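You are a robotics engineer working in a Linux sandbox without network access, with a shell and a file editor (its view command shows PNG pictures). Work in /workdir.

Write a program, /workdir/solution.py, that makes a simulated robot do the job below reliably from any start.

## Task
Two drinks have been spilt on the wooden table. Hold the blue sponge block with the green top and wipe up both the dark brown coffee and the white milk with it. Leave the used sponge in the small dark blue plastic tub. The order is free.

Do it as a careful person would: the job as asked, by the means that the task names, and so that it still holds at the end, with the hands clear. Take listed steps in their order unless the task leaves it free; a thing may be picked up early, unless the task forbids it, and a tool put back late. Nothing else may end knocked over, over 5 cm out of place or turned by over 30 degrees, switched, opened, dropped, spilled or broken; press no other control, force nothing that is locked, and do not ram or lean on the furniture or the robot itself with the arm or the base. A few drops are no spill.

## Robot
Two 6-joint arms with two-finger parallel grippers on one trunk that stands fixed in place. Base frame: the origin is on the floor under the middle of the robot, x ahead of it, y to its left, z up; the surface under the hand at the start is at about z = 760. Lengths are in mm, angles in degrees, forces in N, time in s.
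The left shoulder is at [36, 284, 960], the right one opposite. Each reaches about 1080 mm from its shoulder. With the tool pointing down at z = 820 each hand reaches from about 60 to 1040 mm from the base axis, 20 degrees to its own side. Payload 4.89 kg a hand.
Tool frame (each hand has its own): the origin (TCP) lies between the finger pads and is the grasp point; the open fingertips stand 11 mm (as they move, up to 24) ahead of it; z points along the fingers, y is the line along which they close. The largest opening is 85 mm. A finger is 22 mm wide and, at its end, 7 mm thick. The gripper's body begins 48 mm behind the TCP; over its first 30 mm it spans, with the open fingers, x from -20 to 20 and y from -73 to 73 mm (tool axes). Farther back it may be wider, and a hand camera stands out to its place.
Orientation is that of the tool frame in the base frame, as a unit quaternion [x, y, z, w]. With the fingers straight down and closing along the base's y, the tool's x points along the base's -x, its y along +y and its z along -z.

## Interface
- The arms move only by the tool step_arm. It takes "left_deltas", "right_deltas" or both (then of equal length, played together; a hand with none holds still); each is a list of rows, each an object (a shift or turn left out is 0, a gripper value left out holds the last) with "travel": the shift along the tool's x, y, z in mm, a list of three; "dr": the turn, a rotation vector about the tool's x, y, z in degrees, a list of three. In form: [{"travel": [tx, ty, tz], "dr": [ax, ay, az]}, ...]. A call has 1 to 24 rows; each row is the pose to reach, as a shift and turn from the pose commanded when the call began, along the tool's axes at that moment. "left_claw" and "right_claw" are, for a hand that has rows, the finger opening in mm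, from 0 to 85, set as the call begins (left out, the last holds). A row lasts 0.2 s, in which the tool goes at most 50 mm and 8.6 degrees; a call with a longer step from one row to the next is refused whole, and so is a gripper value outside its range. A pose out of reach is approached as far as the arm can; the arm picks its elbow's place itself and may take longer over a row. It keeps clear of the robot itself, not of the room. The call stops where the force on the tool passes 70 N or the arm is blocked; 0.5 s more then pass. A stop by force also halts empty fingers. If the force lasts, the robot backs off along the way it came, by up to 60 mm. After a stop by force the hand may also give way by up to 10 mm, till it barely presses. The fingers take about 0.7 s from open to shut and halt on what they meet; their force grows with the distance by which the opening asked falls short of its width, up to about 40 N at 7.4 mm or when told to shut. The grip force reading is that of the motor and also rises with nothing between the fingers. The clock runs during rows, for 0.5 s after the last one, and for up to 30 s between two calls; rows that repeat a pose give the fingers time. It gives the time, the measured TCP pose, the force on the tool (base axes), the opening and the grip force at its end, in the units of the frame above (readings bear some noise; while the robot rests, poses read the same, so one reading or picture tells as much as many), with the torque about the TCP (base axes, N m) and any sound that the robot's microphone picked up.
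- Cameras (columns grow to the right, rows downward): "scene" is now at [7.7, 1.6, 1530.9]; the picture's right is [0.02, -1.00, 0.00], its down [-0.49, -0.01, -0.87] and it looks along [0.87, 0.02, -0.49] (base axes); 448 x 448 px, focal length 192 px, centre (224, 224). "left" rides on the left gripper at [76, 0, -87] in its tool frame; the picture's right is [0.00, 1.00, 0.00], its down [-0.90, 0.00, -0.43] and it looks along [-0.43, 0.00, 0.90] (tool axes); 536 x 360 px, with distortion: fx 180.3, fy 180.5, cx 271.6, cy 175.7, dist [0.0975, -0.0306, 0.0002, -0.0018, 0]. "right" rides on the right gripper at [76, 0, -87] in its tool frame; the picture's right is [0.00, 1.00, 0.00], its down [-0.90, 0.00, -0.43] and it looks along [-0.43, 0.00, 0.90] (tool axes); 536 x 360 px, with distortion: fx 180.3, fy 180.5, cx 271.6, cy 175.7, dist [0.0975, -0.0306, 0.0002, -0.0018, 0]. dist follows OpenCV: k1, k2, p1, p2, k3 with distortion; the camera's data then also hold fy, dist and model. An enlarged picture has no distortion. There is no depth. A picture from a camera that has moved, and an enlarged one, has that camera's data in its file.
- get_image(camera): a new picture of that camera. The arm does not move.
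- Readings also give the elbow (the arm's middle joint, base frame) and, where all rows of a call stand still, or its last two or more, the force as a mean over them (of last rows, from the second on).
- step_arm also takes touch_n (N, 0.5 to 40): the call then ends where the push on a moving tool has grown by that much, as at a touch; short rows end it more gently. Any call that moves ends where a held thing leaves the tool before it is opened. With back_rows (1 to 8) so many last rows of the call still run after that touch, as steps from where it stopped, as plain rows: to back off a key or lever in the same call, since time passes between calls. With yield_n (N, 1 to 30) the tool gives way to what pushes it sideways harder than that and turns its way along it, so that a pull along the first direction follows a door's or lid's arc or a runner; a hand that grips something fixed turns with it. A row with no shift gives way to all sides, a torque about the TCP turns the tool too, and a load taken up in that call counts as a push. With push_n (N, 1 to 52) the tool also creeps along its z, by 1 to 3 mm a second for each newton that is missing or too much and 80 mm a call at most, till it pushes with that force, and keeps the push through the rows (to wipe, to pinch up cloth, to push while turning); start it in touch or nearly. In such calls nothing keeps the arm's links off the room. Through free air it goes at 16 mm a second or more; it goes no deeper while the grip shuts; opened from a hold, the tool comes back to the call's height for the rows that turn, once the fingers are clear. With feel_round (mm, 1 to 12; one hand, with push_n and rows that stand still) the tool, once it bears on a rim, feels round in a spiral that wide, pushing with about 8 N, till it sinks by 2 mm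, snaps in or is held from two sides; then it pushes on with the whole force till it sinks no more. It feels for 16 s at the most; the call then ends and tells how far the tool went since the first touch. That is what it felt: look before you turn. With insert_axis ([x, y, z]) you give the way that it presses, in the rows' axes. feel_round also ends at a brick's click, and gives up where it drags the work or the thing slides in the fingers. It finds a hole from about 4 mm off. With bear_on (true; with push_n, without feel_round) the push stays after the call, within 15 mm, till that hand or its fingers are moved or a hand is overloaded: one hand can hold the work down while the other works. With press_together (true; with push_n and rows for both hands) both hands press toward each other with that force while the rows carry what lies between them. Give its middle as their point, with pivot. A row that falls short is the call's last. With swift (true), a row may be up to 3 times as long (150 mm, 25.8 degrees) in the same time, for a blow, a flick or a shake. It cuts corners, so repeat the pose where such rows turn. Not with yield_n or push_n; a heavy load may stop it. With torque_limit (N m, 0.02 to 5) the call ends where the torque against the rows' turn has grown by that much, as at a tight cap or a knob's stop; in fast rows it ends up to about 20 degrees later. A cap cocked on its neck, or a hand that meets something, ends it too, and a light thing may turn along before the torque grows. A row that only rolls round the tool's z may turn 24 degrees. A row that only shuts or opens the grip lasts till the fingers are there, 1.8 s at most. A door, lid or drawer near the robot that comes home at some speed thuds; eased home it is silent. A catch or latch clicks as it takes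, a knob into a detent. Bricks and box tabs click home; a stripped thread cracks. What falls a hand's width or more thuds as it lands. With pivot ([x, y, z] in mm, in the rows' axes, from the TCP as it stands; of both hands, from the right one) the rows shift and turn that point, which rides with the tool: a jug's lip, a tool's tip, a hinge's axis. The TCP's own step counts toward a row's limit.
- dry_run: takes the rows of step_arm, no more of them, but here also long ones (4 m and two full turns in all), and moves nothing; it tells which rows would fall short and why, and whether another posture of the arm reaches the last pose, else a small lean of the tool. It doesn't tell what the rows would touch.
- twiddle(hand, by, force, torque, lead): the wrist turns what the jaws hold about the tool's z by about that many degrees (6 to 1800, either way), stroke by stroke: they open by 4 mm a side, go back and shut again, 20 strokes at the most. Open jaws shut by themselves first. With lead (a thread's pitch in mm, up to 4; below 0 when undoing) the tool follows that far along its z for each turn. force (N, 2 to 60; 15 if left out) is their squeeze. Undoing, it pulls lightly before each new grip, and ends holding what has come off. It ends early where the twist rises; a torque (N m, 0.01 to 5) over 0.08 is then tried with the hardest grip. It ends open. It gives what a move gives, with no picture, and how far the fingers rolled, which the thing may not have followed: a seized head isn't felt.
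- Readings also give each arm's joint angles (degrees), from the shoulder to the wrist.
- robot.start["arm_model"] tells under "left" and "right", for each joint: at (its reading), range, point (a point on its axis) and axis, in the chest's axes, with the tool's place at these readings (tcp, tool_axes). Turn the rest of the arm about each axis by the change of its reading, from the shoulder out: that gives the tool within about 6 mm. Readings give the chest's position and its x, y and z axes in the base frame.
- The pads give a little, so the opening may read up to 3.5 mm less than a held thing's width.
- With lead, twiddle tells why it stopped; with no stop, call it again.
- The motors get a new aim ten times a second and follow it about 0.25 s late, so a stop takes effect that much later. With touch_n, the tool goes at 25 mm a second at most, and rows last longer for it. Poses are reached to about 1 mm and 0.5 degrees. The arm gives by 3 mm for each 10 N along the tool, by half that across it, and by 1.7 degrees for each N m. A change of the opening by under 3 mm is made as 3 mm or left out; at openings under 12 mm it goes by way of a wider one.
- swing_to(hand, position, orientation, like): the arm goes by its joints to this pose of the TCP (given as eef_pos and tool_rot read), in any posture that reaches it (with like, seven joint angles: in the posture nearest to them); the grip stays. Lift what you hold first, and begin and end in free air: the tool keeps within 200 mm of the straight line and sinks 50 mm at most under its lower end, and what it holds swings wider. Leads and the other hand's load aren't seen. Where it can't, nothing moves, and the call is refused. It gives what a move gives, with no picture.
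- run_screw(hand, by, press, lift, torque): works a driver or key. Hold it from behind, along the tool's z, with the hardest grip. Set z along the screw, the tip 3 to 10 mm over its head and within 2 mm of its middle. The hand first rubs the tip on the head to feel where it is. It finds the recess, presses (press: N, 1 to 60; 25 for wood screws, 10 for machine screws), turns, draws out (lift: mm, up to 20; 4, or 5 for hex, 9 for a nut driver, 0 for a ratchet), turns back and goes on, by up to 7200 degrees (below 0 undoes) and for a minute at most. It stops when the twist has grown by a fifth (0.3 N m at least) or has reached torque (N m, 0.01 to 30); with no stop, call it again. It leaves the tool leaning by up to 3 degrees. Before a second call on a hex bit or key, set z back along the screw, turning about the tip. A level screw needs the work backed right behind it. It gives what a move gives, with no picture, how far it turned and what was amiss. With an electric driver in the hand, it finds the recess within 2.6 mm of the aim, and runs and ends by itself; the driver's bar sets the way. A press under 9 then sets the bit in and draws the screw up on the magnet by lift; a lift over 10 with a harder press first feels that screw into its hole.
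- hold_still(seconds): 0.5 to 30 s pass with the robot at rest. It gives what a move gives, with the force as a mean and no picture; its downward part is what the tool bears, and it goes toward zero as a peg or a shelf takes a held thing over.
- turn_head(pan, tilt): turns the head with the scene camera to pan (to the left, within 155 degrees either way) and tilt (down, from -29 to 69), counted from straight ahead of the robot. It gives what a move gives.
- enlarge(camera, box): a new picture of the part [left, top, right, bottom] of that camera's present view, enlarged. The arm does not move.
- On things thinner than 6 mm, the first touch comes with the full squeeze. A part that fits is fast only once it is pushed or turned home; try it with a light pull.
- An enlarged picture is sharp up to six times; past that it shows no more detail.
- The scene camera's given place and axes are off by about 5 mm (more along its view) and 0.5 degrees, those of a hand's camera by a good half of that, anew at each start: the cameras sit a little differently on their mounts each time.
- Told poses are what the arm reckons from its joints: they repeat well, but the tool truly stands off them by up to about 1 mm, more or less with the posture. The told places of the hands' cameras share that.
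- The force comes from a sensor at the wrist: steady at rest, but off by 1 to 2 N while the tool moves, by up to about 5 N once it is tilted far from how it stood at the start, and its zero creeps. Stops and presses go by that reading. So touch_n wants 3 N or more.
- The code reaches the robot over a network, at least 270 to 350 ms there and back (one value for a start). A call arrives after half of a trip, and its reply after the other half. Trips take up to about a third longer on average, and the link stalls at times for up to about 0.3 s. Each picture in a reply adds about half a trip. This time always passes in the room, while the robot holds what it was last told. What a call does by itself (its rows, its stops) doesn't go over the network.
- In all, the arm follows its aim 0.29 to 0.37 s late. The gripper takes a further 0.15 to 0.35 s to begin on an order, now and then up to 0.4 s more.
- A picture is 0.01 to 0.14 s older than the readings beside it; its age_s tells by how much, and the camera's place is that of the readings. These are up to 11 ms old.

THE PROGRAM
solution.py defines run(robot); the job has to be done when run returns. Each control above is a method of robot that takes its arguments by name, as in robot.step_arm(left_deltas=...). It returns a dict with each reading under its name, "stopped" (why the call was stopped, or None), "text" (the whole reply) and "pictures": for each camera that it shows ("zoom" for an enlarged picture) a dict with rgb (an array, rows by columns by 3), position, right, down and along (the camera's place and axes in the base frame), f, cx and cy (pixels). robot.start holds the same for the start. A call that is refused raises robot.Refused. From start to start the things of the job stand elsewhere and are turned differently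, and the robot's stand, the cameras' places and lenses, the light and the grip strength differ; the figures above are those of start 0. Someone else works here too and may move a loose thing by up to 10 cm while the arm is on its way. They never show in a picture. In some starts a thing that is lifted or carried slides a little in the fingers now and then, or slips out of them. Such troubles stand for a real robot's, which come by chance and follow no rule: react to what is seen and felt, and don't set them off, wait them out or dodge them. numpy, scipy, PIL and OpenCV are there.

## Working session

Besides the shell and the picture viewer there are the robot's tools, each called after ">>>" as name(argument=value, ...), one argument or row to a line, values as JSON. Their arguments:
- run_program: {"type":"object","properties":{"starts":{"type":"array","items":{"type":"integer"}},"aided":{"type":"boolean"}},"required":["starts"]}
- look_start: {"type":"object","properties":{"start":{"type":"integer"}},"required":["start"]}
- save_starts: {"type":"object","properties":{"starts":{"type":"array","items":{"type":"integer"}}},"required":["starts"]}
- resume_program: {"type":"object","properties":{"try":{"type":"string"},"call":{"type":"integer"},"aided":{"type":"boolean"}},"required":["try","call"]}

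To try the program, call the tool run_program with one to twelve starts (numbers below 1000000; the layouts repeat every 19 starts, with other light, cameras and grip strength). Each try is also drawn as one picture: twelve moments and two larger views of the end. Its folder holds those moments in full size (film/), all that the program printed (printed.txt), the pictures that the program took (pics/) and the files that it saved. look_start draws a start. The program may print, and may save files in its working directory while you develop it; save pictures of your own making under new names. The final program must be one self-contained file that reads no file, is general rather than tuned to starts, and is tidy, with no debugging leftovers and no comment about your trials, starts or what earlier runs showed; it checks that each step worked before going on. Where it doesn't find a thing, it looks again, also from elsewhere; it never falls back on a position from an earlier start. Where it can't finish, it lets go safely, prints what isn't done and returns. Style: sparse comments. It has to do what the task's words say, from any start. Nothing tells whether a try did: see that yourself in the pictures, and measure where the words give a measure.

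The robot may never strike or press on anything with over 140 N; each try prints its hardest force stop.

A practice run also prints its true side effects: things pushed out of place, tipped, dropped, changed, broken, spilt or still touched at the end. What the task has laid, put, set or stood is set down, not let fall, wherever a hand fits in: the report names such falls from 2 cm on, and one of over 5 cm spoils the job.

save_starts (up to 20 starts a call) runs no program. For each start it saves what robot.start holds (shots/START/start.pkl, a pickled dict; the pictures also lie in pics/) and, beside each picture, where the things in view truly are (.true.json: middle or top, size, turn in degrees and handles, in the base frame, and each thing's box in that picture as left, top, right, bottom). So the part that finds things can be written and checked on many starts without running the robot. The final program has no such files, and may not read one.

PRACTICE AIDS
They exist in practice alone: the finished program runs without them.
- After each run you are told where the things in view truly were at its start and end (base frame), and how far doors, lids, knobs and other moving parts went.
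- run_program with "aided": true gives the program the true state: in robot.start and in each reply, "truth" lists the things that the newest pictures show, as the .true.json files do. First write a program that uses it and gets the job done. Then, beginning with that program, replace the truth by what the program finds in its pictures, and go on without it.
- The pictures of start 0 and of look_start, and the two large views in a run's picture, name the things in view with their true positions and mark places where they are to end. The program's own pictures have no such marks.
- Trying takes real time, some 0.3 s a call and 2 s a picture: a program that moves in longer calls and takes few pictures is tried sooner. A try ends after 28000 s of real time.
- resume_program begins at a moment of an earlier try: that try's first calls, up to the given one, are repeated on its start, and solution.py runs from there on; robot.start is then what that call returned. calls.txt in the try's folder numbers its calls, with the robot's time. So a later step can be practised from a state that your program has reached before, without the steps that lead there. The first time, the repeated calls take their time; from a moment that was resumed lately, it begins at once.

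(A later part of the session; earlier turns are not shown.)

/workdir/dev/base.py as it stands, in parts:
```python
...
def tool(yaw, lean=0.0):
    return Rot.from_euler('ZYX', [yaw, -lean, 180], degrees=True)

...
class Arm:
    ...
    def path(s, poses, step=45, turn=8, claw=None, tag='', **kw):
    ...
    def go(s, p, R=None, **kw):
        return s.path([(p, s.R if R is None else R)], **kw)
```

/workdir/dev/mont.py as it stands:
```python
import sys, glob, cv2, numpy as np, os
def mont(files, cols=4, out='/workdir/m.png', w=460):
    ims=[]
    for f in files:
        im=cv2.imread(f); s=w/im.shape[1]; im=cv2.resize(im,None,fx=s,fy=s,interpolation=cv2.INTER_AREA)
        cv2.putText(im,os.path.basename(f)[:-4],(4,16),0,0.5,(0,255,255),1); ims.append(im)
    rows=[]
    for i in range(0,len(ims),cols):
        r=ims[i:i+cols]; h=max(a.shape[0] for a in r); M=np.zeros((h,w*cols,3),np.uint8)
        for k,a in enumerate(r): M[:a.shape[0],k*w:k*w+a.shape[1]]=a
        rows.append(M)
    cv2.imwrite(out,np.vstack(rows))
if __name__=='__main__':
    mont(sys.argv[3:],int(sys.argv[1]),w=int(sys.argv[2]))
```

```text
truly, at the start (base frame, mm): sponge middle [680.0, -220.0, 776.0]; kitchen scale tare button middle [854.0, -355.0, 779.0], slid to -0.0 (shut 0.0, open 2.0); packing card middle [800.0, -510.0, 760.0], turned -86.0 degrees; kitchen scale middle [940.0, -300.0, 769.0], turned -90.0 degrees
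truly, at the end (base frame, mm): sponge middle [950.0, 101.0, 779.0]; small plastic tub top [950.0, 100.0, 763.0], turned -90.0 degrees; wet wipe pack middle [634.0, 688.0, 785.0], turned -40.0 degrees; travel wipe sachet middle [653.0, 738.0, 815.0], turned -78.0 degrees
truly, parts that move: kitchen scale tare button slides from 0 (shut) to 2 (open) mm: -0 at the start, -0 to -0 on the way, -0 at the end
 [833.0, 101.0, 916.0], 'corners': [[877.0, 71.0, 904.0], [877.0, 132.0, 928.0], [788.0, 131.0, 928.0], [791.0, 69.0, 904.0]], 'top_z': 933.0}
tub t 75.3 left [945.1 101.  895. ] F [ 1.   0.6 -1.2] M [-0.1  0.1 -0. ] open 47.1 5.8 q [12.6, 62.5, 0.0, 36.5, 116.8, 93.8, 12.1] None {"left joints allow a turn about the tool's z of": [180.0, -160.0]}
   truth {'name': 'sponge', 'centre': [952.0, 102.0, 878.0], 'corners': [[996.0, 71.0, 866.0], [995.0, 133.0, 890.0], [907.0, 131.0, 889.0], [910.0, 69.0, 866.0]], 'top_z': 895.0}
tub t 77.1 left [945.   99.4 895. ] F [ 1.1  0.5 -1.3] M [-0.1  0.1  0. ] open 47.1 5.7 q [12.7, 62.6, 0.0, 36.3, 116.8, 93.9, 12.2] None {"left joints allow a turn about the tool's z of": [180.0, -160.0]}
in t 82.5 left [944.3 101.3 793.9] F [1.2 0.7 0.1] M [-0.1  0.1 -0. ] open 47.7 6.0 q [12.7, 68.0, 0.0, 40.5, 125.7, 94.3, 12.1] stopped in row 3 (left hand): the force on the tool changed by as much as was asked; the commanded pose now lies on the row's line, as far along as the tool got {"left joints allow a turn about the tool's z of": [180.0, -160.0], 'stopped in row 3 (left hand)': "the force on the tool changed by as much as was asked; the commanded pose now lies on the row's line, as far along as the tool got"}
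   truth {'name': 'sponge', 'centre': [951.0, 102.0, 779.0], 'corners': [[996.0, 71.0, 767.0], [995.0, 133.0, 766.0], [907.0, 131.0, 792.0], [909.0, 70.0, 767.0]], 'top_z': 796.0}
open t 85.1 left [944.3 101.2 793.5] F [ 0.8  0.5 -1.2] M [-0.1  0.1  0. ] open 70.5 0.1 q [12.7, 68.1, 0.0, 40.5, 125.8, 94.3, 12.1] None {'left_mean force': [0.98, 0.49, -0.79], 'right_mean force': [-0.23, -0.12, -0.52], "left joints allow a turn about the tool's z of": [180.0, -160.0]}
up t 86.7 left [944.7 101.2 888.5] F [ 0.9  0.5 -1.4] M [-0.1  0.1 -0. ] open 70.5 0.1 q [12.7, 63.1, 0.0, 36.1, 116.5, 94.3, 12.1] None {"left joints allow a turn about the tool's z of": [180.0, -160.0]}
   truth {'name': 'sponge', 'centre': [950.0, 101.0, 779.0], 'corners': [[995.0, 72.0, 780.0], [994.0, 132.0, 766.0], [904.0, 130.0, 792.0], [906.0, 70.0, 792.0]], 'top_z': 795.0}
 t 91.6 left [ 430.5  520.9 1058.5] F [ 0.  -0.1  0. ] M [ 0. -0.  0.] open 70.5 0.0 q [-35.8, -17.3, 0.0, 116.8, 99.4, 89.7, -36.2] None {"left joints allow a turn about the tool's z of": [140.0, -210.0]}
   truth {'name': 'sponge', 'centre': [950.0, 101.0, 779.0], 'corners': [[995.0, 72.0, 780.0], [994.0, 132.0, 766.0], [904.0, 130.0, 792.0], [906.0, 70.0, 792.0]], 'top_z': 795.0}

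start 9: the program ran to its end; ended at 90 s after 52 calls; force stops 0; side effects: none; picture: runs/005_start9/film.png
truly, at the start (base frame, mm): sponge middle [630.0, -170.0, 776.0]; kitchen scale tare button middle [804.0, -305.0, 779.0], slid to -0.0 (shut 0.0, open 2.0); kitchen scale middle [890.0, -250.0, 769.0], turned -90.0 degrees
truly, at the end (base frame, mm): sponge middle [900.0, 149.0, 779.0]; small plastic tub top [900.0, 150.0, 763.0], turned -90.0 degrees; wet wipe pack middle [584.0, 738.0, 785.0], turned -40.0 degrees; rubber stamp middle [690.0, -650.0, 799.0], turned -80.0 degrees; travel wipe sachet middle [603.0, 788.0, 815.0], turned -78.0 degrees; packing card middle [750.0, -460.0, 760.0], turned -86.0 degrees
truly, parts that move: kitchen scale tare button slides from 0 (shut) to 2 (open) mm: -0 at the start, -0 to -0 on the way, -0 at the end
ntre': [781.0, 149.0, 913.0], 'corners': [[825.0, 118.0, 900.0], [825.0, 180.0, 925.0], [737.0, 179.0, 916.0], [740.0, 117.0, 902.0]], 'top_z': 931.0}
tub t 73.4 left [894.4 149.9 896. ] F [-0.4 -0.6  0.1] M [ 0.1 -0.   0. ] open 45.6 5.8 q [10.0, 51.1, 0.0, 58.3, 126.9, 92.9, 9.3] None {"left joints allow a turn about the tool's z of": [180.0, -160.0]}
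   truth {'name': 'sponge', 'centre': [901.0, 150.0, 876.0], 'corners': [[944.0, 119.0, 863.0], [944.0, 181.0, 887.0], [856.0, 179.0, 888.0], [859.0, 117.0, 865.0]], 'top_z': 893.0}
tub t 75.2 left [895.6 149.7 894.3] F [-0.3 -0.4 -0.2] M [ 0. -0.  0.] open 45.6 5.9 q [10.0, 51.3, 0.0, 58.2, 127.2, 93.1, 9.8] None {"left joints allow a turn about the tool's z of": [180.0, -160.0]}
in t 80.5 left [895.5 150.1 796.3] F [0.4 0.2 0.7] M [ 0.  0. -0.] open 45.6 6.7 q [10.0, 57.6, 0.0, 62.0, 137.6, 93.2, 9.8] stopped in row 3 (left hand): the force on the tool changed by as much as was asked; the commanded pose now lies on the row's line, as far along as the tool got {"left joints allow a turn about the tool's z of": [180.0, -160.0], 'stopped in row 3 (left hand)': "the force on the tool changed by as much as was asked; the commanded pose now lies on the row's line, as far along as the tool got"}
   truth {'name': 'sponge', 'centre': [902.0, 150.0, 780.0], 'corners': [[947.0, 120.0, 767.0], [945.0, 181.0, 780.0], [857.0, 179.0, 792.0], [860.0, 118.0, 768.0]], 'top_z': 796.0}
open t 83.1 left [895.4 150.1 795.5] F [0.3 0.4 0.3] M [-0.   0.1 -0. ] open 70.8 0.1 q [10.0, 57.6, 0.0, 62.0, 137.7, 93.2, 9.8] None {'left_mean force': [0.27, 0.36, 0.35], 'right_mean force': [-0.07, 0.13, -0.05], "left joints allow a turn about the tool's z of": [180.0, -160.0]}
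up t 84.7 left [895.6 150.  890.6] F [ 0.3 -0.1 -0.6] M [ 0.  0. -0.] open 70.8 0.1 q [10.0, 51.4, 0.0, 58.9, 128.4, 93.2, 9.8] None {"left joints allow a turn about the tool's z of": [180.0, -160.0]}
   truth {'name': 'sponge', 'centre': [900.0, 149.0, 779.0], 'corners': [[946.0, 120.0, 792.0], [944.0, 180.0, 792.0], [854.0, 177.0, 792.0], [856.0, 117.0, 792.0]], 'top_z': 795.0}
 t 89.0 left [ 431.6  522.  1059.9] F [-0.1 -0.4  0.4] M [ 0.1 -0.  -0. ] open 70.8 0.0 q [-35.8, -17.3, 0.0, 116.8, 99.7, 89.7, -36.2] None {"left joints allow a turn about the tool's z of": [140.0, -210.0]}
   truth {'name': 'sponge', 'centre': [900.0, 149.0, 779.0], 'corners': [[946.0, 120.0, 792.0], [944.0, 180.0, 792.0], [854.0, 177.0, 792.0], [856.0, 117.0, 792.0]], 'top_z': 795.0}

start 10: the program ran to its end; ended at 93 s after 53 calls; force stops 0; side effects: none; picture: runs/005_start10/film.png
truly, at the start (base frame, mm): sponge middle [580.0, -220.0, 776.0]; kitchen scale tare button middle [754.0, -355.0, 779.0], slid to -0.0 (shut 0.0, open 2.0); kitchen scale middle [840.0, -300.0, 769.0], turned -90.0 degrees; packing card middle [700.0, -510.0, 760.0], turned -86.0 degrees; small plastic tub middle [850.0, 100.0, 805.0], turned -90.0 degrees
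truly, at the end (base frame, mm): sponge middle [851.0, 101.0, 779.0]; small plastic tub top [850.0, 100.0, 763.0], turned -90.0 degrees; wet wipe pack middle [534.0, 688.0, 785.0], turned -40.0 degrees; travel wipe sachet middle [553.0, 738.0, 815.0], turned -78.0 degrees; rubber stamp middle [640.0, -700.0, 799.0], turned -80.0 degrees; wet wipe pack middle [702.0, 709.0, 836.0], turned -7.0 degrees; packing card middle [700.0, -510.0, 760.0], turned -86.0 degrees; wet wipe pack middle [614.0, 759.0, 785.0], turned -37.0 degrees
truly, parts that move: kitchen scale tare button slides from 0 (shut) to 2 (open) mm: -0 at the start, -0 to -0 on the way, -0 at the end
onge', 'centre': [732.0, 100.0, 917.0], 'corners': [[776.0, 69.0, 905.0], [776.0, 131.0, 905.0], [688.0, 130.0, 929.0], [690.0, 68.0, 904.0]], 'top_z': 934.0}
tub t 76.7 left [845.  100.2 894.7] F [0.7 0.3 0.6] M [-0.   0.1  0. ] open 46.8 5.3 q [14.3, 47.1, 0.0, 66.2, 130.9, 94.4, 13.6] None {"left joints allow a turn about the tool's z of": [180.0, -160.0]}
   truth {'name': 'sponge', 'centre': [852.0, 101.0, 878.0], 'corners': [[897.0, 70.0, 866.0], [896.0, 132.0, 865.0], [808.0, 130.0, 889.0], [811.0, 69.0, 865.0]], 'top_z': 895.0}
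tub t 78.4 left [845.  100.1 894.9] F [0.2 0.4 0.6] M [-0.   0.1  0. ] open 46.8 5.9 q [14.3, 47.0, 0.0, 66.3, 131.0, 94.3, 13.6] None {"left joints allow a turn about the tool's z of": [190.0, -160.0]}
in t 83.7 left [845.  100.4 794.1] F [0.1 0.6 1.3] M [-0.   0.1  0. ] open 46.8 6.7 q [14.3, 54.0, 0.0, 69.3, 140.9, 94.4, 13.8] stopped in row 3 (left hand): the force on the tool changed by as much as was asked; the commanded pose now lies on the row's line, as far along as the tool got {"left joints allow a turn about the tool's z of": [190.0, -160.0], 'stopped in row 3 (left hand)': "the force on the tool changed by as much as was asked; the commanded pose now lies on the row's line, as far along as the tool got"}
   truth {'name': 'sponge', 'centre': [852.0, 101.0, 779.0], 'corners': [[896.0, 70.0, 766.0], [896.0, 131.0, 766.0], [808.0, 130.0, 792.0], [810.0, 69.0, 767.0]], 'top_z': 796.0}
open t 86.2 left [845.  100.4 794.6] F [0.2 0.8 0.6] M [-0.1  0.   0. ] open 70.0 0.1 q [14.3, 54.0, 0.0, 69.3, 140.9, 94.4, 13.8] None {'left_mean force': [0.2, 0.66, 0.82], 'right_mean force': [0.19, -0.05, 0.01], "left joints allow a turn about the tool's z of": [190.0, -160.0]}
up t 87.8 left [844.9  99.6 889. ] F [0.5 0.5 0.4] M [-0.   0.1  0. ] open 70.0 0.0 q [14.4, 47.5, 0.0, 66.4, 131.4, 94.4, 13.9] None {"left joints allow a turn about the tool's z of": [190.0, -160.0]}
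   truth {'name': 'sponge', 'centre': [851.0, 101.0, 779.0], 'corners': [[896.0, 71.0, 780.0], [896.0, 131.0, 792.0], [806.0, 130.0, 792.0], [807.0, 70.0, 792.0]], 'top_z': 795.0}
 t 92.1 left [ 430.4  518.7 1063.2] F [ 0.4 -0.4  0.3] M [0.1 0.  0. ] open 70.0 0.0 q [-35.3, -17.7, 0.0, 116.5, 99.0, 90.0, -35.3] None {"left joints allow a turn about the tool's z of": [140.0, -210.0]}
   truth {'name': 'sponge', 'centre': [851.0, 101.0, 779.0], 'corners': [[896.0, 71.0, 780.0], [896.0, 131.0, 792.0], [806.0, 130.0, 792.0], [807.0, 70.0, 792.0]], 'top_z': 795.0}

start 11: the program ran to its end; ended at 84 s after 52 calls; force stops 0; side effects: none; picture: runs/005_start11/film.png
truly, at the start (base frame, mm): sponge middle [680.0, -220.0, 776.0]
truly, at the end (base frame, mm): sponge middle [950.0, 100.0, 779.0]; small plastic tub top [950.0, 100.0, 763.0], turned -90.0 degrees; wet wipe pack middle [634.0, 688.0, 785.0], turned -40.0 degrees; travel wipe sachet middle [653.0, 738.0, 815.0], turned -78.0 degrees
truly, parts that move: kitchen scale tare button slides from 0 (shut) to 2 (open) mm: -0 at the start, -0 to -0 on the way, -0 at the end
1.0, 99.0, 916.0], 'corners': [[875.0, 68.0, 903.0], [875.0, 130.0, 928.0], [786.0, 128.0, 928.0], [789.0, 67.0, 905.0]], 'top_z': 933.0}
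tub t 67.6 left [944.8  99.7 895.3] F [-1.5  0.4  0.3] M [-0.  -0.2  0. ] open 46.0 5.4 q [12.7, 62.8, 0.0, 35.8, 116.2, 94.0, 12.1] None {"left joints allow a turn about the tool's z of": [180.0, -160.0]}
   truth {'name': 'sponge', 'centre': [951.0, 100.0, 877.0], 'corners': [[995.0, 69.0, 864.0], [995.0, 131.0, 888.0], [907.0, 129.0, 889.0], [909.0, 68.0, 865.0]], 'top_z': 894.0}
tub t 69.2 left [945.9 100.4 894.9] F [-1.3  0.6  0.6] M [-0.1 -0.1 -0. ] open 46.0 5.8 q [12.6, 62.7, 0.0, 36.2, 116.7, 93.5, 12.1] None {"left joints allow a turn about the tool's z of": [180.0, -160.0]}
in t 74.5 left [944.6 100.7 794.5] F [-1.9  0.5  1.1] M [ 0.  -0.2  0. ] open 46.0 6.1 q [12.7, 67.9, 0.0, 40.9, 126.4, 94.0, 12.1] stopped in row 3 (left hand): the force on the tool changed by as much as was asked; the commanded pose now lies on the row's line, as far along as the tool got {"left joints allow a turn about the tool's z of": [180.0, -160.0], 'stopped in row 3 (left hand)': "the force on the tool changed by as much as was asked; the commanded pose now lies on the row's line, as far along as the tool got"}
   truth {'name': 'sponge', 'centre': [951.0, 100.0, 779.0], 'corners': [[996.0, 70.0, 767.0], [994.0, 131.0, 780.0], [907.0, 130.0, 782.0], [909.0, 69.0, 767.0]], 'top_z': 796.0}
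open t 77.1 left [944.6 100.6 794.2] F [-1.9  0.5  0.8] M [-0.1 -0.2  0. ] open 70.0 0.0 q [12.7, 67.9, 0.0, 40.9, 126.4, 94.0, 12.1] None {'left_mean force': [-1.92, 0.53, 0.57], 'right_mean force': [0.55, -0.24, -0.46], "left joints allow a turn about the tool's z of": [180.0, -160.0]}
up t 78.6 left [944.8 100.5 889.6] F [-1.2  0.   0. ] M [ 0.1 -0.2  0. ] open 70.0 0.1 q [12.7, 62.9, 0.0, 36.6, 117.1, 94.0, 12.1] None {"left joints allow a turn about the tool's z of": [180.0, -160.0]}
   truth {'name': 'sponge', 'centre': [950.0, 100.0, 779.0], 'corners': [[995.0, 70.0, 780.0], [994.0, 130.0, 792.0], [905.0, 129.0, 792.0], [905.0, 69.0, 792.0]], 'top_z': 795.0}
 t 83.4 left [ 428.5  518.  1059.7] F [-0.7 -0.1  0.1] M [ 0.  -0.1  0. ] open 70.0 0.1 q [-35.7, -17.9, 0.0, 117.1, 99.3, 89.7, -35.7] None {"left joints allow a turn about the tool's z of": [140.0, -210.0]}
   truth {'name': 'sponge', 'centre': [950.0, 100.0, 779.0], 'corners': [[995.0, 70.0, 780.0], [994.0, 130.0, 792.0], [905.0, 129.0, 792.0], [905.0, 69.0, 792.0]], 'top_z': 795.0}

start 12: the program ran to its end; ended at 90 s after 52 calls; force stops 0; side effects: none; picture: runs/005_start12/film.png
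truly, at the start (base frame, mm): sponge middle [680.0, -70.0, 776.0]; kitchen scale tare button middle [854.0, -205.0, 779.0], slid to -0.0 (shut 0.0, open 2.0); packing card middle [800.0, -360.0, 760.0], turned -86.0 degrees; wet wipe pack middle [634.0, 838.0, 785.0], turned -40.0 degrees
truly, at the end (base frame, mm): sponge middle [952.0, 251.0, 779.0]; small plastic tub top [950.0, 250.0, 763.0], turned -90.0 degrees; rubber stamp middle [740.0, -550.0, 799.0], turned -80.0 degrees
truly, parts that move: kitchen scale tare button slides from 0 (shut) to 2 (open) mm: -0 at the start, -0 to -0 on the way, -0 at the end
'centre': [833.0, 250.0, 917.0], 'corners': [[877.0, 220.0, 905.0], [877.0, 282.0, 905.0], [789.0, 280.0, 929.0], [790.0, 220.0, 930.0]], 'top_z': 934.0}
tub t 72.8 left [945.1 250.5 894.9] F [0.2 0.4 0.2] M [-0.1  0.   0. ] open 45.9 5.7 q [2.6, 54.7, 0.0, 51.8, 124.2, 91.0, 2.5] None {"left joints allow a turn about the tool's z of": [170.0, -170.0]}
   truth {'name': 'sponge', 'centre': [952.0, 251.0, 878.0], 'corners': [[996.0, 221.0, 865.0], [996.0, 282.0, 865.0], [908.0, 280.0, 889.0], [911.0, 219.0, 865.0]], 'top_z': 894.0}
tub t 75.3 left [945.  249.5 893.8] F [ 0.   1.  -0.1] M [-0.1  0.  -0. ] open 45.9 6.5 q [2.5, 54.7, 0.0, 52.0, 124.4, 90.4, 2.1] None {"left joints allow a turn about the tool's z of": [170.0, -170.0]}
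in t 80.7 left [945.3 250.1 793.3] F [0.4 0.9 1.5] M [-0.1  0.  -0. ] open 46.4 6.9 q [2.6, 60.8, 0.0, 55.7, 134.7, 91.0, 2.5] stopped in row 3 (left hand): the force on the tool changed by as much as was asked; the commanded pose now lies on the row's line, as far along as the tool got {"left joints allow a turn about the tool's z of": [170.0, -170.0], 'stopped in row 3 (left hand)': "the force on the tool changed by as much as was asked; the commanded pose now lies on the row's line, as far along as the tool got"}
   truth {'name': 'sponge', 'centre': [953.0, 251.0, 779.0], 'corners': [[997.0, 221.0, 766.0], [997.0, 282.0, 766.0], [909.0, 281.0, 792.0], [910.0, 220.0, 792.0]], 'top_z': 795.0}
open t 83.6 left [945.1 250.1 793.4] F [0.1 0.6 0.8] M [-0.1  0.   0. ] open 70.5 0.0 q [2.6, 60.8, 0.0, 55.8, 134.7, 91.0, 2.5] None {'left_mean force': [0.22, 0.78, 0.82], 'right_mean force': [-0.01, 0.34, 0.34], "left joints allow a turn about the tool's z of": [170.0, -170.0]}
up t 85.2 left [945.2 251.1 888.3] F [-0.2  0.7  0.7] M [-0.1 -0.  -0. ] open 70.5 0.1 q [2.5, 54.8, 0.0, 52.7, 125.7, 91.0, 2.5] None {"left joints allow a turn about the tool's z of": [170.0, -170.0]}
   truth {'name': 'sponge', 'centre': [952.0, 251.0, 779.0], 'corners': [[997.0, 221.0, 780.0], [996.0, 281.0, 792.0], [907.0, 281.0, 792.0], [907.0, 221.0, 792.0]], 'top_z': 795.0}
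 t 89.6 left [ 430.2  520.5 1059.5] F [ 0.5 -0.3 -0.2] M [0.  0.1 0. ] open 70.5 0.0 q [-35.8, -17.5, 0.0, 116.8, 99.3, 89.7, -36.0] None {"left joints allow a turn about the tool's z of": [140.0, -210.0]}
   truth {'name': 'sponge', 'centre': [952.0, 251.0, 779.0], 'corners': [[997.0, 221.0, 780.0], [996.0, 281.0, 792.0], [907.0, 281.0, 792.0], [907.0, 221.0, 792.0]], 'top_z': 795.0}
```

```bash
cd /workdir; grep -c MOVED runs/005_*/printed.txt | tr '\n' ' '; grep -h "truth" runs/005_*/printed.txt | grep -v "'sponge'" | grep -v "tub" | head -5; for i in 1 2 3 4 5 6 7 8 9 10 11 12; do grep -c "tub'" runs/005_start$i/printed.txt; done | tr '\n' ' '; ls runs/005_start1/pics/*.png | xargs -n1 basename | tr '\n' ' '; python3 dev/mont.py 4 448 $(ls runs/005_start1/pics/*.png | sed -n '4,10p') $(ls runs/005_start1/pics/*zoom.png | tail -3 | head -2) $(ls runs/005_start7/pics/*zoom.png | tail -3 | head -1) $(ls runs/005_start12/pics/*zoom.png | tail -3 | head -1) $(ls runs/005_start9/pics/*zoom.png | tail -3 | head -1)
```

```text
runs/005_start1/printed.txt:0 runs/005_start10/printed.txt:0 runs/005_start11/printed.txt:0 runs/005_start12/printed.txt:0 runs/005_start2/printed.txt:0 runs/005_start3/printed.txt:0 runs/005_start4/printed.txt:0 runs/005_start5/printed.txt:0 runs/005_start6/printed.txt:0 runs/005_start7/printed.txt:0 runs/005_start8/printed.txt:0 runs/005_start9/printed.txt:0 1 1 1 1 1 1 1 1 1 1 1 1 000_left.png 000_right.png 000_scene.png 005_scene.png 006_zoom.png 007_zoom.png 008_zoom.png 009_zoom.png 012_left.png 014_left.png 017_left.png 019_left.png 022_left.png 024_left.png 027_left.png 029_left.png 038_left.png 048_left.png 049_zoom.png 050_zoom.png 053_left.png 055_left.png 059_left.png 062_left.png 065_zoom.png 
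```

View /workdir/m.png

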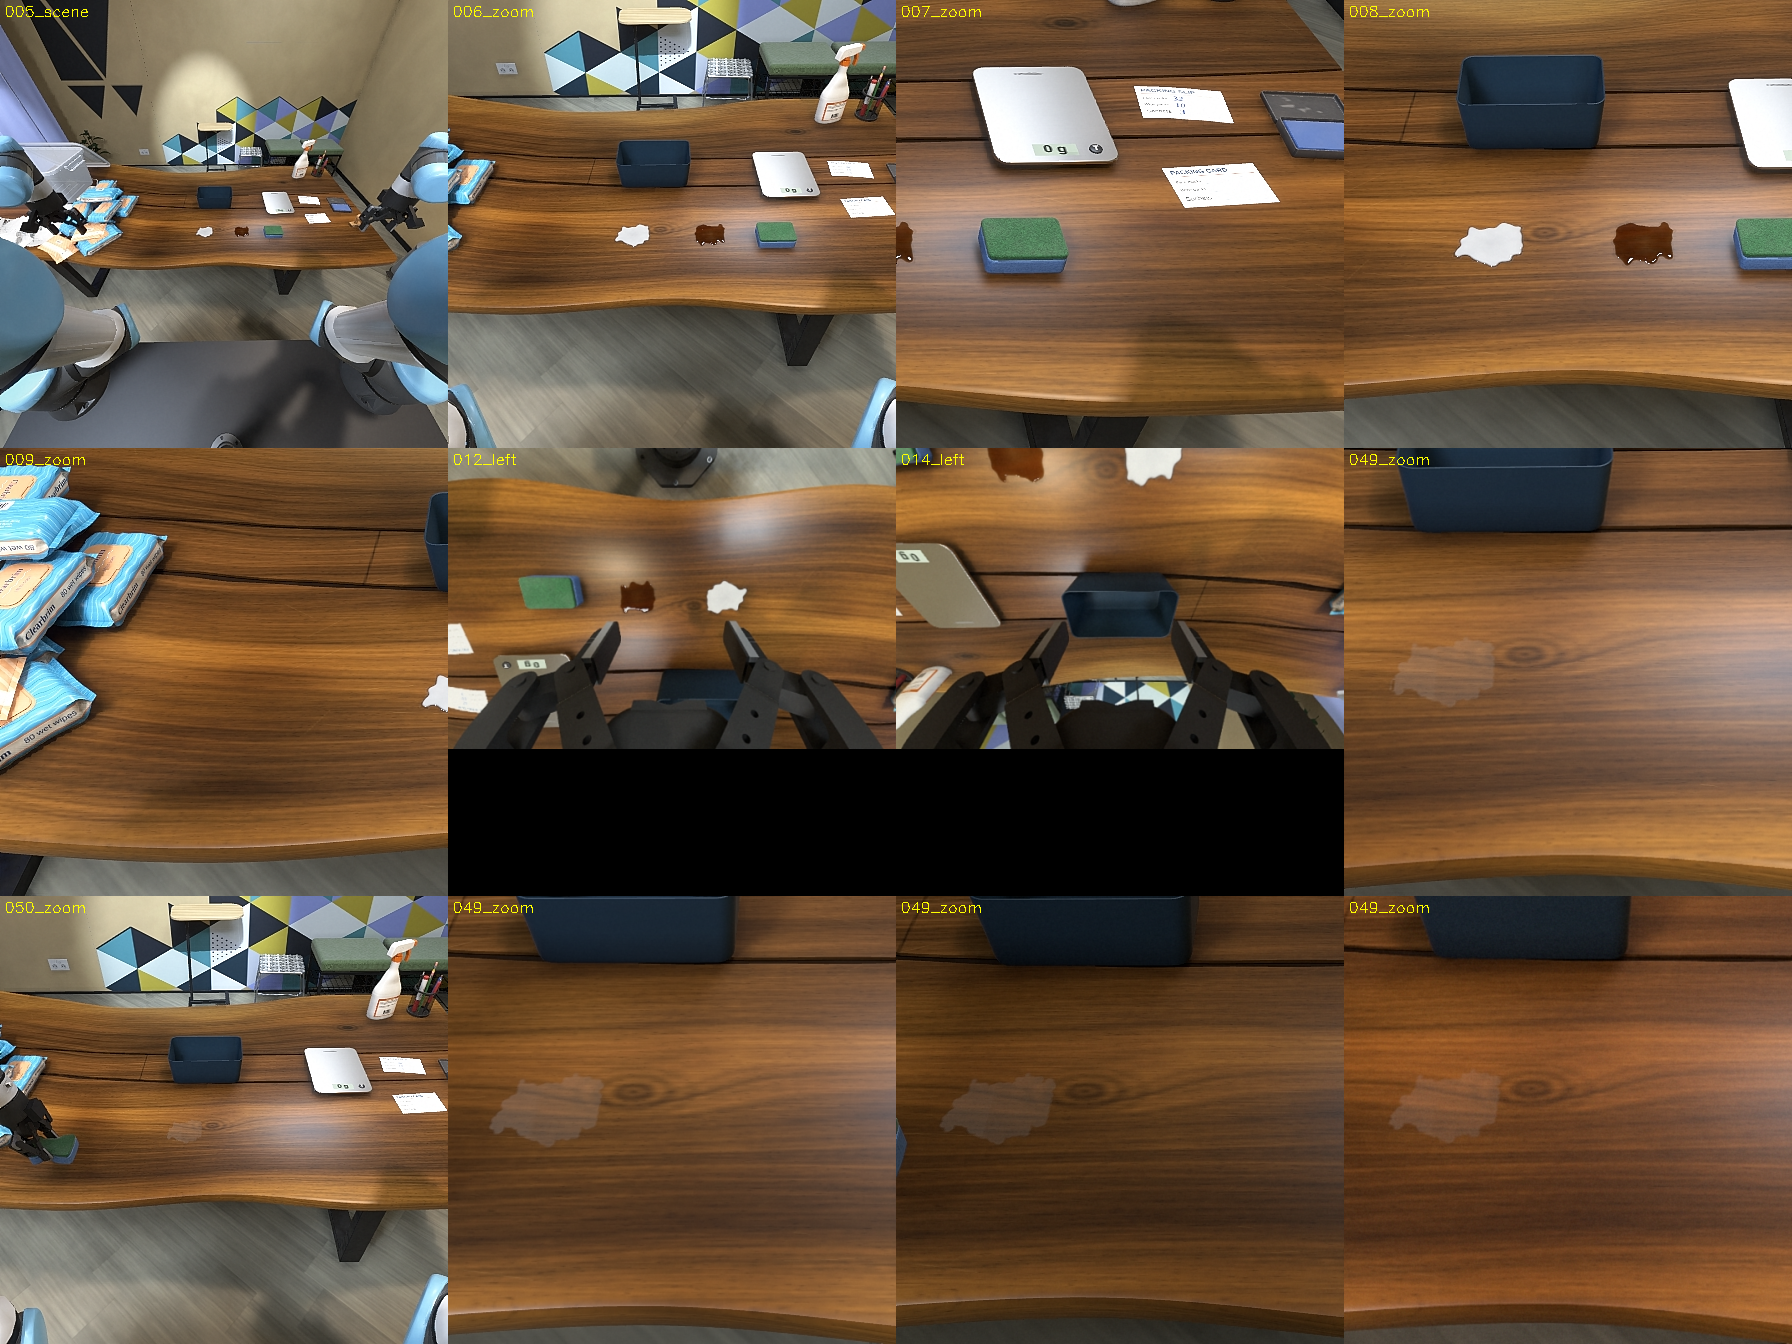

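```bash
cd /workdir; sed -n '28,42p' runs/005_start1/calls.txt | tr '\n' ';'; grep wipe runs/005_start1/printed.txt | cut -c1-110; cat dev/base.py - > solution.py <<'EOF'

def run(robot):
    import sys
    sys.stdout = open('log.txt', 'w')
    np.set_printoptions(precision=1, suppress=True)
    L = Arm(robot, 'left')
    cam = robot.get_image(camera='scene')['pictures']['scene']
    def proj(c, P):
        d = np.array(P) - c['position']; z = d @ c['along']
        return np.array([c['cx'] + c['f']*(d @ c['right'])/z, c['cy'] + c['f']*(d @ c['down'])/z])
    def zoom(name, P=(680,0,760), half=200):
        u = proj(cam, P); h = half*cam['f']/np.linalg.norm(np.array(P)-cam['position'])
        z = robot.enlarge(camera='scene', box=[int(u[0]-h), int(u[1]-h), int(u[0]+h), int(u[1]+h)])
        cv2.imwrite(name+'.png', z['pictures']['zoom']['rgb'][:,:,::-1])
    R = tool(90, -18); park = [580,400,850]
    L.go(park, R); zoom('w0')
    x, y = 680, 90
    for k, (step, f) in enumerate([(20,8),(20,8),(10,8),(10,8),(10,8),(5,8),(5,8),(10,12),(10,12)]):
        L.path([([x-70,y-20,825], R), ([x-70,y-20,803], R)], tag='over')
        L.go([x-70,y-20,780], R, tag='touch', touch_n=4)
        p = L.p
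        L.path([(p+[140,0,0], R), (p+[140,40,0], R), (p+[0,40,0], R), (p, R)], step=step, push_n=f, tag='wipe')
        L.path([(L.p+[0,0,30], R), (park, R)]); zoom('w%d' % (k+1))
    sys.stdout.flush()
EOF
```

```text
28 45.0 s step_arm;29 46.9 s step_arm;30 48.9 s step_arm;31 49.3 s get_image;32 50.6 s step_arm;33 52.5 s step_arm;34 57.1 s step_arm;35 61.8 s step_arm;36 63.2 s step_arm;37 65.8 s step_arm;38 66.1 s get_image;39 66.7 s enlarge;40 67.2 s enlarge;41 70.8 s step_arm;42 71.1 s get_image;wipe t 40.4 left [ 611.  -125.7  789.1] F [1.1 4.1 4.9] M [-0.1 -0.   0. ] open 47.6 6.8 q [29.9, 46.8, 0.0, 8
wipe t 45.0 left [ 611.5 -126.8  786.6] F [0.7 3.8 4.8] M [-0.1 -0.   0. ] open 46.8 6.8 q [30.0, 47.1, 0.0, 8
wipe t 57.1 left [611.   69.4 785.5] F [0.5 3.3 3.7] M [-0.1 -0.   0. ] open 47.3 7.2 q [14.0, 35.6, 0.0, 103.
wipe t 61.8 left [611.1  69.2 785.4] F [0.6 3.3 3.6] M [-0.1 -0.1  0. ] open 47.3 6.7 q [14.1, 35.6, 0.0, 103.
```

>>> resume_program(
  try="runs/005_start1",
  call=36,
  aided=true,
)

```text
start 1: the program ran to its end; ended at 242 s after 59 calls; force stops 0; side effects: sponge is still touched; picture: runs/006_start1/film.png
truly, at the start (base frame, mm): sponge middle [680.0, -270.0, 776.0]
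truly, at the end (base frame, mm): sponge middle [580.0, 390.0, 834.0]; wet wipe pack middle [634.0, 638.0, 785.0], turned -40.0 degrees; travel wipe sachet middle [653.0, 688.0, 815.0], turned -78.0 degrees; wet wipe pack middle [802.0, 659.0, 836.0], turned -7.0 degrees; wet wipe pack middle [714.0, 709.0, 785.0], turned -37.0 degrees; wet wipe pack middle [908.0, 612.0, 785.0], turned -4.0 degrees; travel wipe sachet middle [583.0, 816.0, 766.0], turned -126.0 degrees; wet wipe pack middle [892.0, 715.0, 876.0], turned -88.0 degrees
truly, parts that move: kitchen scale tare button slides from 0 (shut) to 2 (open) mm: -0 at the start, -0 to -0 on the way, -0 at the end
```

```bash
cd /workdir/runs/006_start1; grep wipe log.txt | cut -c1-100 | awk 'NR%3==0'; python3 -c "
import cv2,numpy as np
ims=[cv2.imread(f'w{i}.png')[160:290] for i in range(10)]
ref=cv2.GaussianBlur(ims[9].astype(float),(0,0),1.5)
dd=[np.clip(128+8*(cv2.GaussianBlur(i.astype(float),(0,0),1.5)-ref),0,255).astype(np.uint8) for i in ims]
for i in ims: print((i.astype(float)-ref)[55:80,60:110].mean((0,1)).round(1),(i.astype(float)-ref)[55:80,280:330].mean((0,1)).round(1))
cv2.imwrite('/workdir/m.png',np.hstack([np.vstack(ims[:5]),np.vstack(dd[:5]),np.vstack(ims[5:]),np.vstack(dd[5:])]))
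"
```

```text
wipe t 104.3 left [734.  105.9 782.8] F [ 8.1 -1.1 12.3] M [-0.1 -0.1 -0. ] open 48.5 7.7 q [8.7, 45
wipe t 127.7 left [606.5  71.3 786.1] F [0.4 2.8 2.9] M [-0.1  0.  -0. ] open 47.3 6.4 q [14.0, 35.2
wipe t 160.3 left [709.3  67.4 783.1] F [-4.9  0.9  7.3] M [-0.1  0.1  0. ] open 47.3 7.3 q [12.2, 4
wipe t 173.7 left [610.2  71.2 786. ] F [-0.2  3.2  3.4] M [-0.1 -0.   0. ] open 47.3 6.7 q [13.9, 3
wipe t 197.3 left [628.9 108.7 783.3] F [4.6 1.  7.1] M [-0.1 -0.1  0. ] open 47.3 7.0 q [10.0, 35.5
wipe t 220.0 left [604.9  72.9 784.6] F [0.5 3.8 4.3] M [-0.1 -0.   0. ] open 47.3 6.6 q [13.8, 35.1
[28.  16.1  7. ] [-1.5 -1.2 -1.1]
[4.9 2.2 0.6] [-0.2 -0.2 -0.2]
[0. 0. 0.] [ 0.  -0.1 -0.1]
[-0.1 -0.2 -0.3] [-0.  -0.1 -0.2]
[-0.  -0.1 -0.2] [-0.  -0.1 -0.1]
[0.  0.1 0.1] [ 0.  -0.  -0.1]
[0.1 0.1 0.1] [ 0.  -0.1 -0.1]
[0.1 0.1 0.1] [-0.  -0.1 -0.1]
[ 0.  -0.  -0.1] [-0.1 -0.1 -0.1]
[0. 0. 0.] [ 0.  -0.1 -0.2]
```

View /workdir/m.png

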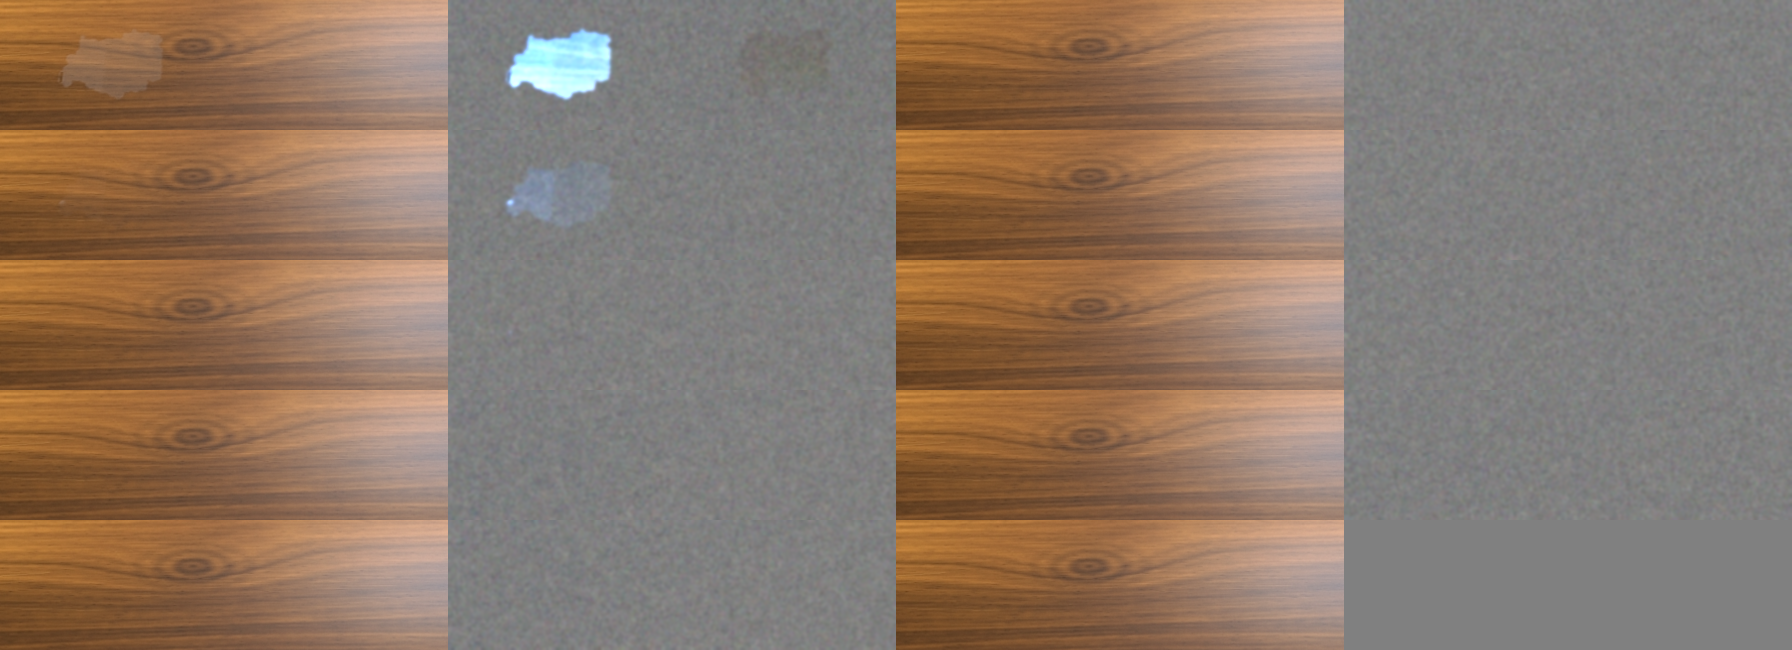

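```bash
cd /workdir; cat > dev/data.py <<'EOF'
import json, glob, cv2, numpy as np
def load(f):
    c = json.load(open(f[:-4]+'.json'))
    c = {k: (np.array(v) if isinstance(v, list) else v) for k, v in c.items()}
    c['rgb'] = cv2.imread(f)[:, :, ::-1].copy()
    return c
def pics(run, kind=''):
    return sorted(glob.glob(f'/workdir/runs/{run}/pics/*{kind}.png'))
SP = {0:(730,-170),1:(680,-270),2:(580,-220),3:(580,-170),4:(680,-170),5:(730,-70),6:(630,-220),7:(630,-120),8:(680,-220),9:(630,-170),10:(580,-220),11:(680,-220),12:(680,-70),13:(580,-220),14:(680,-70),15:(630,-70),16:(630,-220),17:(530,-170),18:(730,-220)}
EOF
cat > dev/feat.py <<'EOF'
from data import *
def project(c, P):
    d = np.asarray(P, float) - c['position']
    z = np.maximum(d @ c['along'], 1e-3); x = d @ c['right']/z; y = d @ c['down']/z
    if 'dist' in c:
        k1, k2, p1, p2, k3 = c['dist']; r = np.minimum(x*x+y*y, 3.2)
        g = 1+k1*r+k2*r*r
        x, y = x*g+2*p1*x*y+p2*(r+2*x*x), y*g+p1*(r+2*y*y)+2*p2*x*y
    return np.stack([c['cx']+c['f']*x, c['cy']+c.get('fy', c['f'])*y], -1)
def ortho(c, x0, x1, y0, y1, res=2, z=760):
    X, Y = np.meshgrid(np.arange(x1, x0, -res), np.arange(y1, y0, -res), indexing='ij')
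    uv = project(c, np.stack([X, Y, np.full(X.shape, z)], -1)).astype(np.float32)
    return cv2.remap(c['rgb'], uv[..., 0], uv[..., 1], cv2.INTER_LINEAR)
if __name__ == '__main__':
    rows = []
    for s in (1, 3, 5, 7, 9, 12):
        f = pics(f'005_start{s}'); sx, sy = SP[s]; row = []
        for k in (4, 8):
            o = ortho(load(f[k]), sx-130, sx+400, sy-330, sy+480, 2.6)
            g = np.log(cv2.GaussianBlur(o.astype(np.float32), (0, 0), 1)+6)
            a = g[..., 0]-g[..., 1]; b = g[..., 0]-g[..., 2]
            row += [o[:, :, ::-1]]+[cv2.applyColorMap(np.clip(v, 0, 255).astype(np.uint8), cv2.COLORMAP_TURBO) for v in ((a+.6)*140, (b+1)*85)]
        rows.append(np.hstack(row))
    cv2.imwrite('/workdir/m.png', np.vstack(rows))
EOF
cd dev; python3 feat.py
```

```text
(no output)
```

View /workdir/m.png

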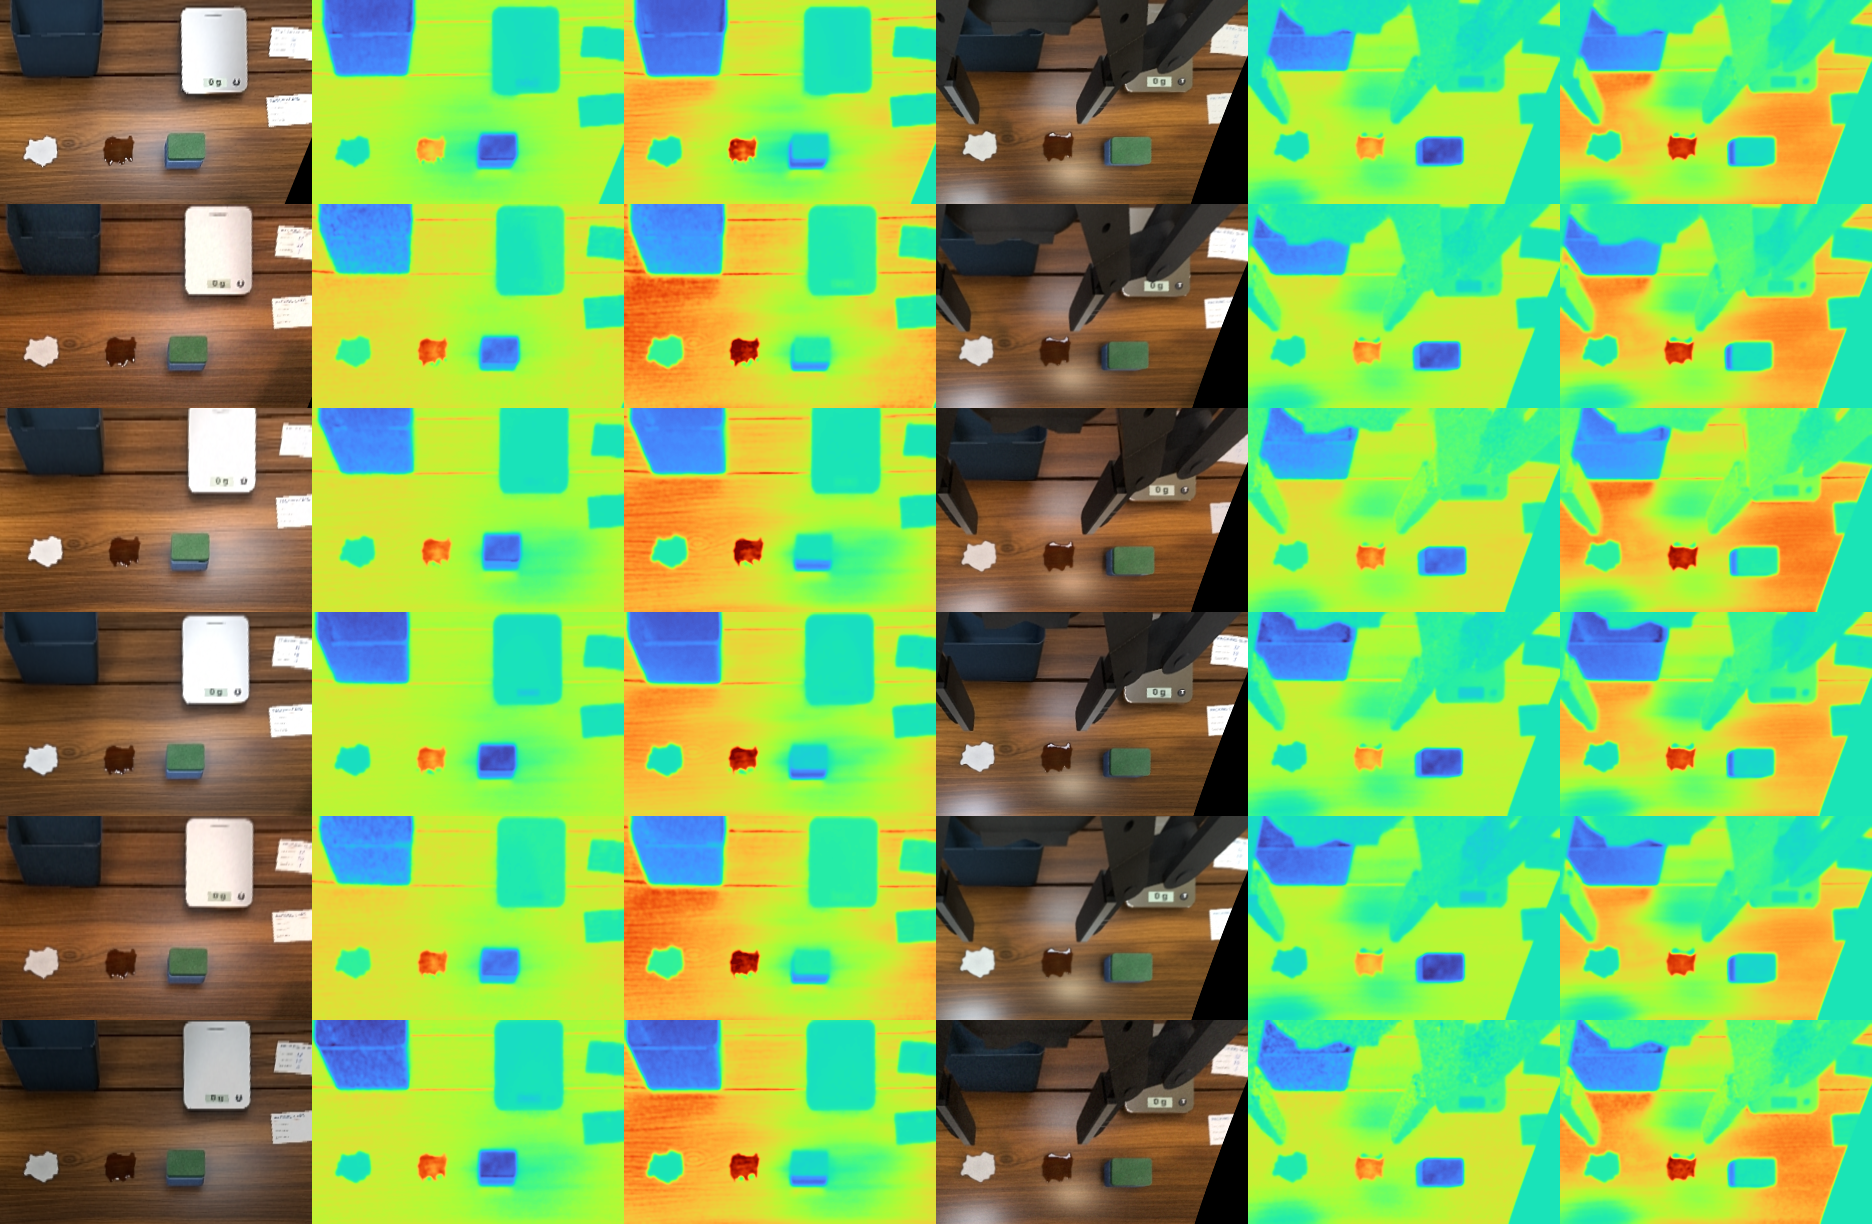

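>>> save_starts(
  starts=[19,20,21,22,23,24,25,26,27,28,29,30,31,32,33,34,35,36,37,38],
)

```text
shots/19: start.pkl, pics/000_scene.true.json, pics/000_right.true.json, pics/000_left.true.json
shots/20: start.pkl, pics/000_scene.true.json, pics/000_right.true.json, pics/000_left.true.json
shots/21: start.pkl, pics/000_scene.true.json, pics/000_right.true.json, pics/000_left.true.json
shots/22: start.pkl, pics/000_scene.true.json, pics/000_right.true.json, pics/000_left.true.json
shots/23: start.pkl, pics/000_scene.true.json, pics/000_right.true.json, pics/000_left.true.json
shots/24: start.pkl, pics/000_scene.true.json, pics/000_right.true.json, pics/000_left.true.json
shots/25: start.pkl, pics/000_scene.true.json, pics/000_right.true.json, pics/000_left.true.json
shots/26: start.pkl, pics/000_scene.true.json, pics/000_right.true.json, pics/000_left.true.json
shots/27: start.pkl, pics/000_scene.true.json, pics/000_right.true.json, pics/000_left.true.json
shots/28: start.pkl, pics/000_scene.true.json, pics/000_right.true.json, pics/000_left.true.json
shots/29: start.pkl, pics/000_scene.true.json, pics/000_right.true.json, pics/000_left.true.json
shots/30: start.pkl, pics/000_scene.true.json, pics/000_right.true.json, pics/000_left.true.json
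shots/31: start.pkl, pics/000_scene.true.json, pics/000_right.true.json, pics/000_left.true.json
shots/32: start.pkl, pics/000_scene.true.json, pics/000_right.true.json, pics/000_left.true.json
shots/33: start.pkl, pics/000_scene.true.json, pics/000_right.true.json, pics/000_left.true.json
shots/34: start.pkl, pics/000_scene.true.json, pics/000_right.true.json, pics/000_left.true.json
shots/35: start.pkl, pics/000_scene.true.json, pics/000_right.true.json, pics/000_left.true.json
shots/36: start.pkl, pics/000_scene.true.json, pics/000_right.true.json, pics/000_left.true.json
shots/37: start.pkl, pics/000_scene.true.json, pics/000_right.true.json, pics/000_left.true.json
shots/38: start.pkl, pics/000_scene.true.json, pics/000_right.true.json, pics/000_left.true.json
```

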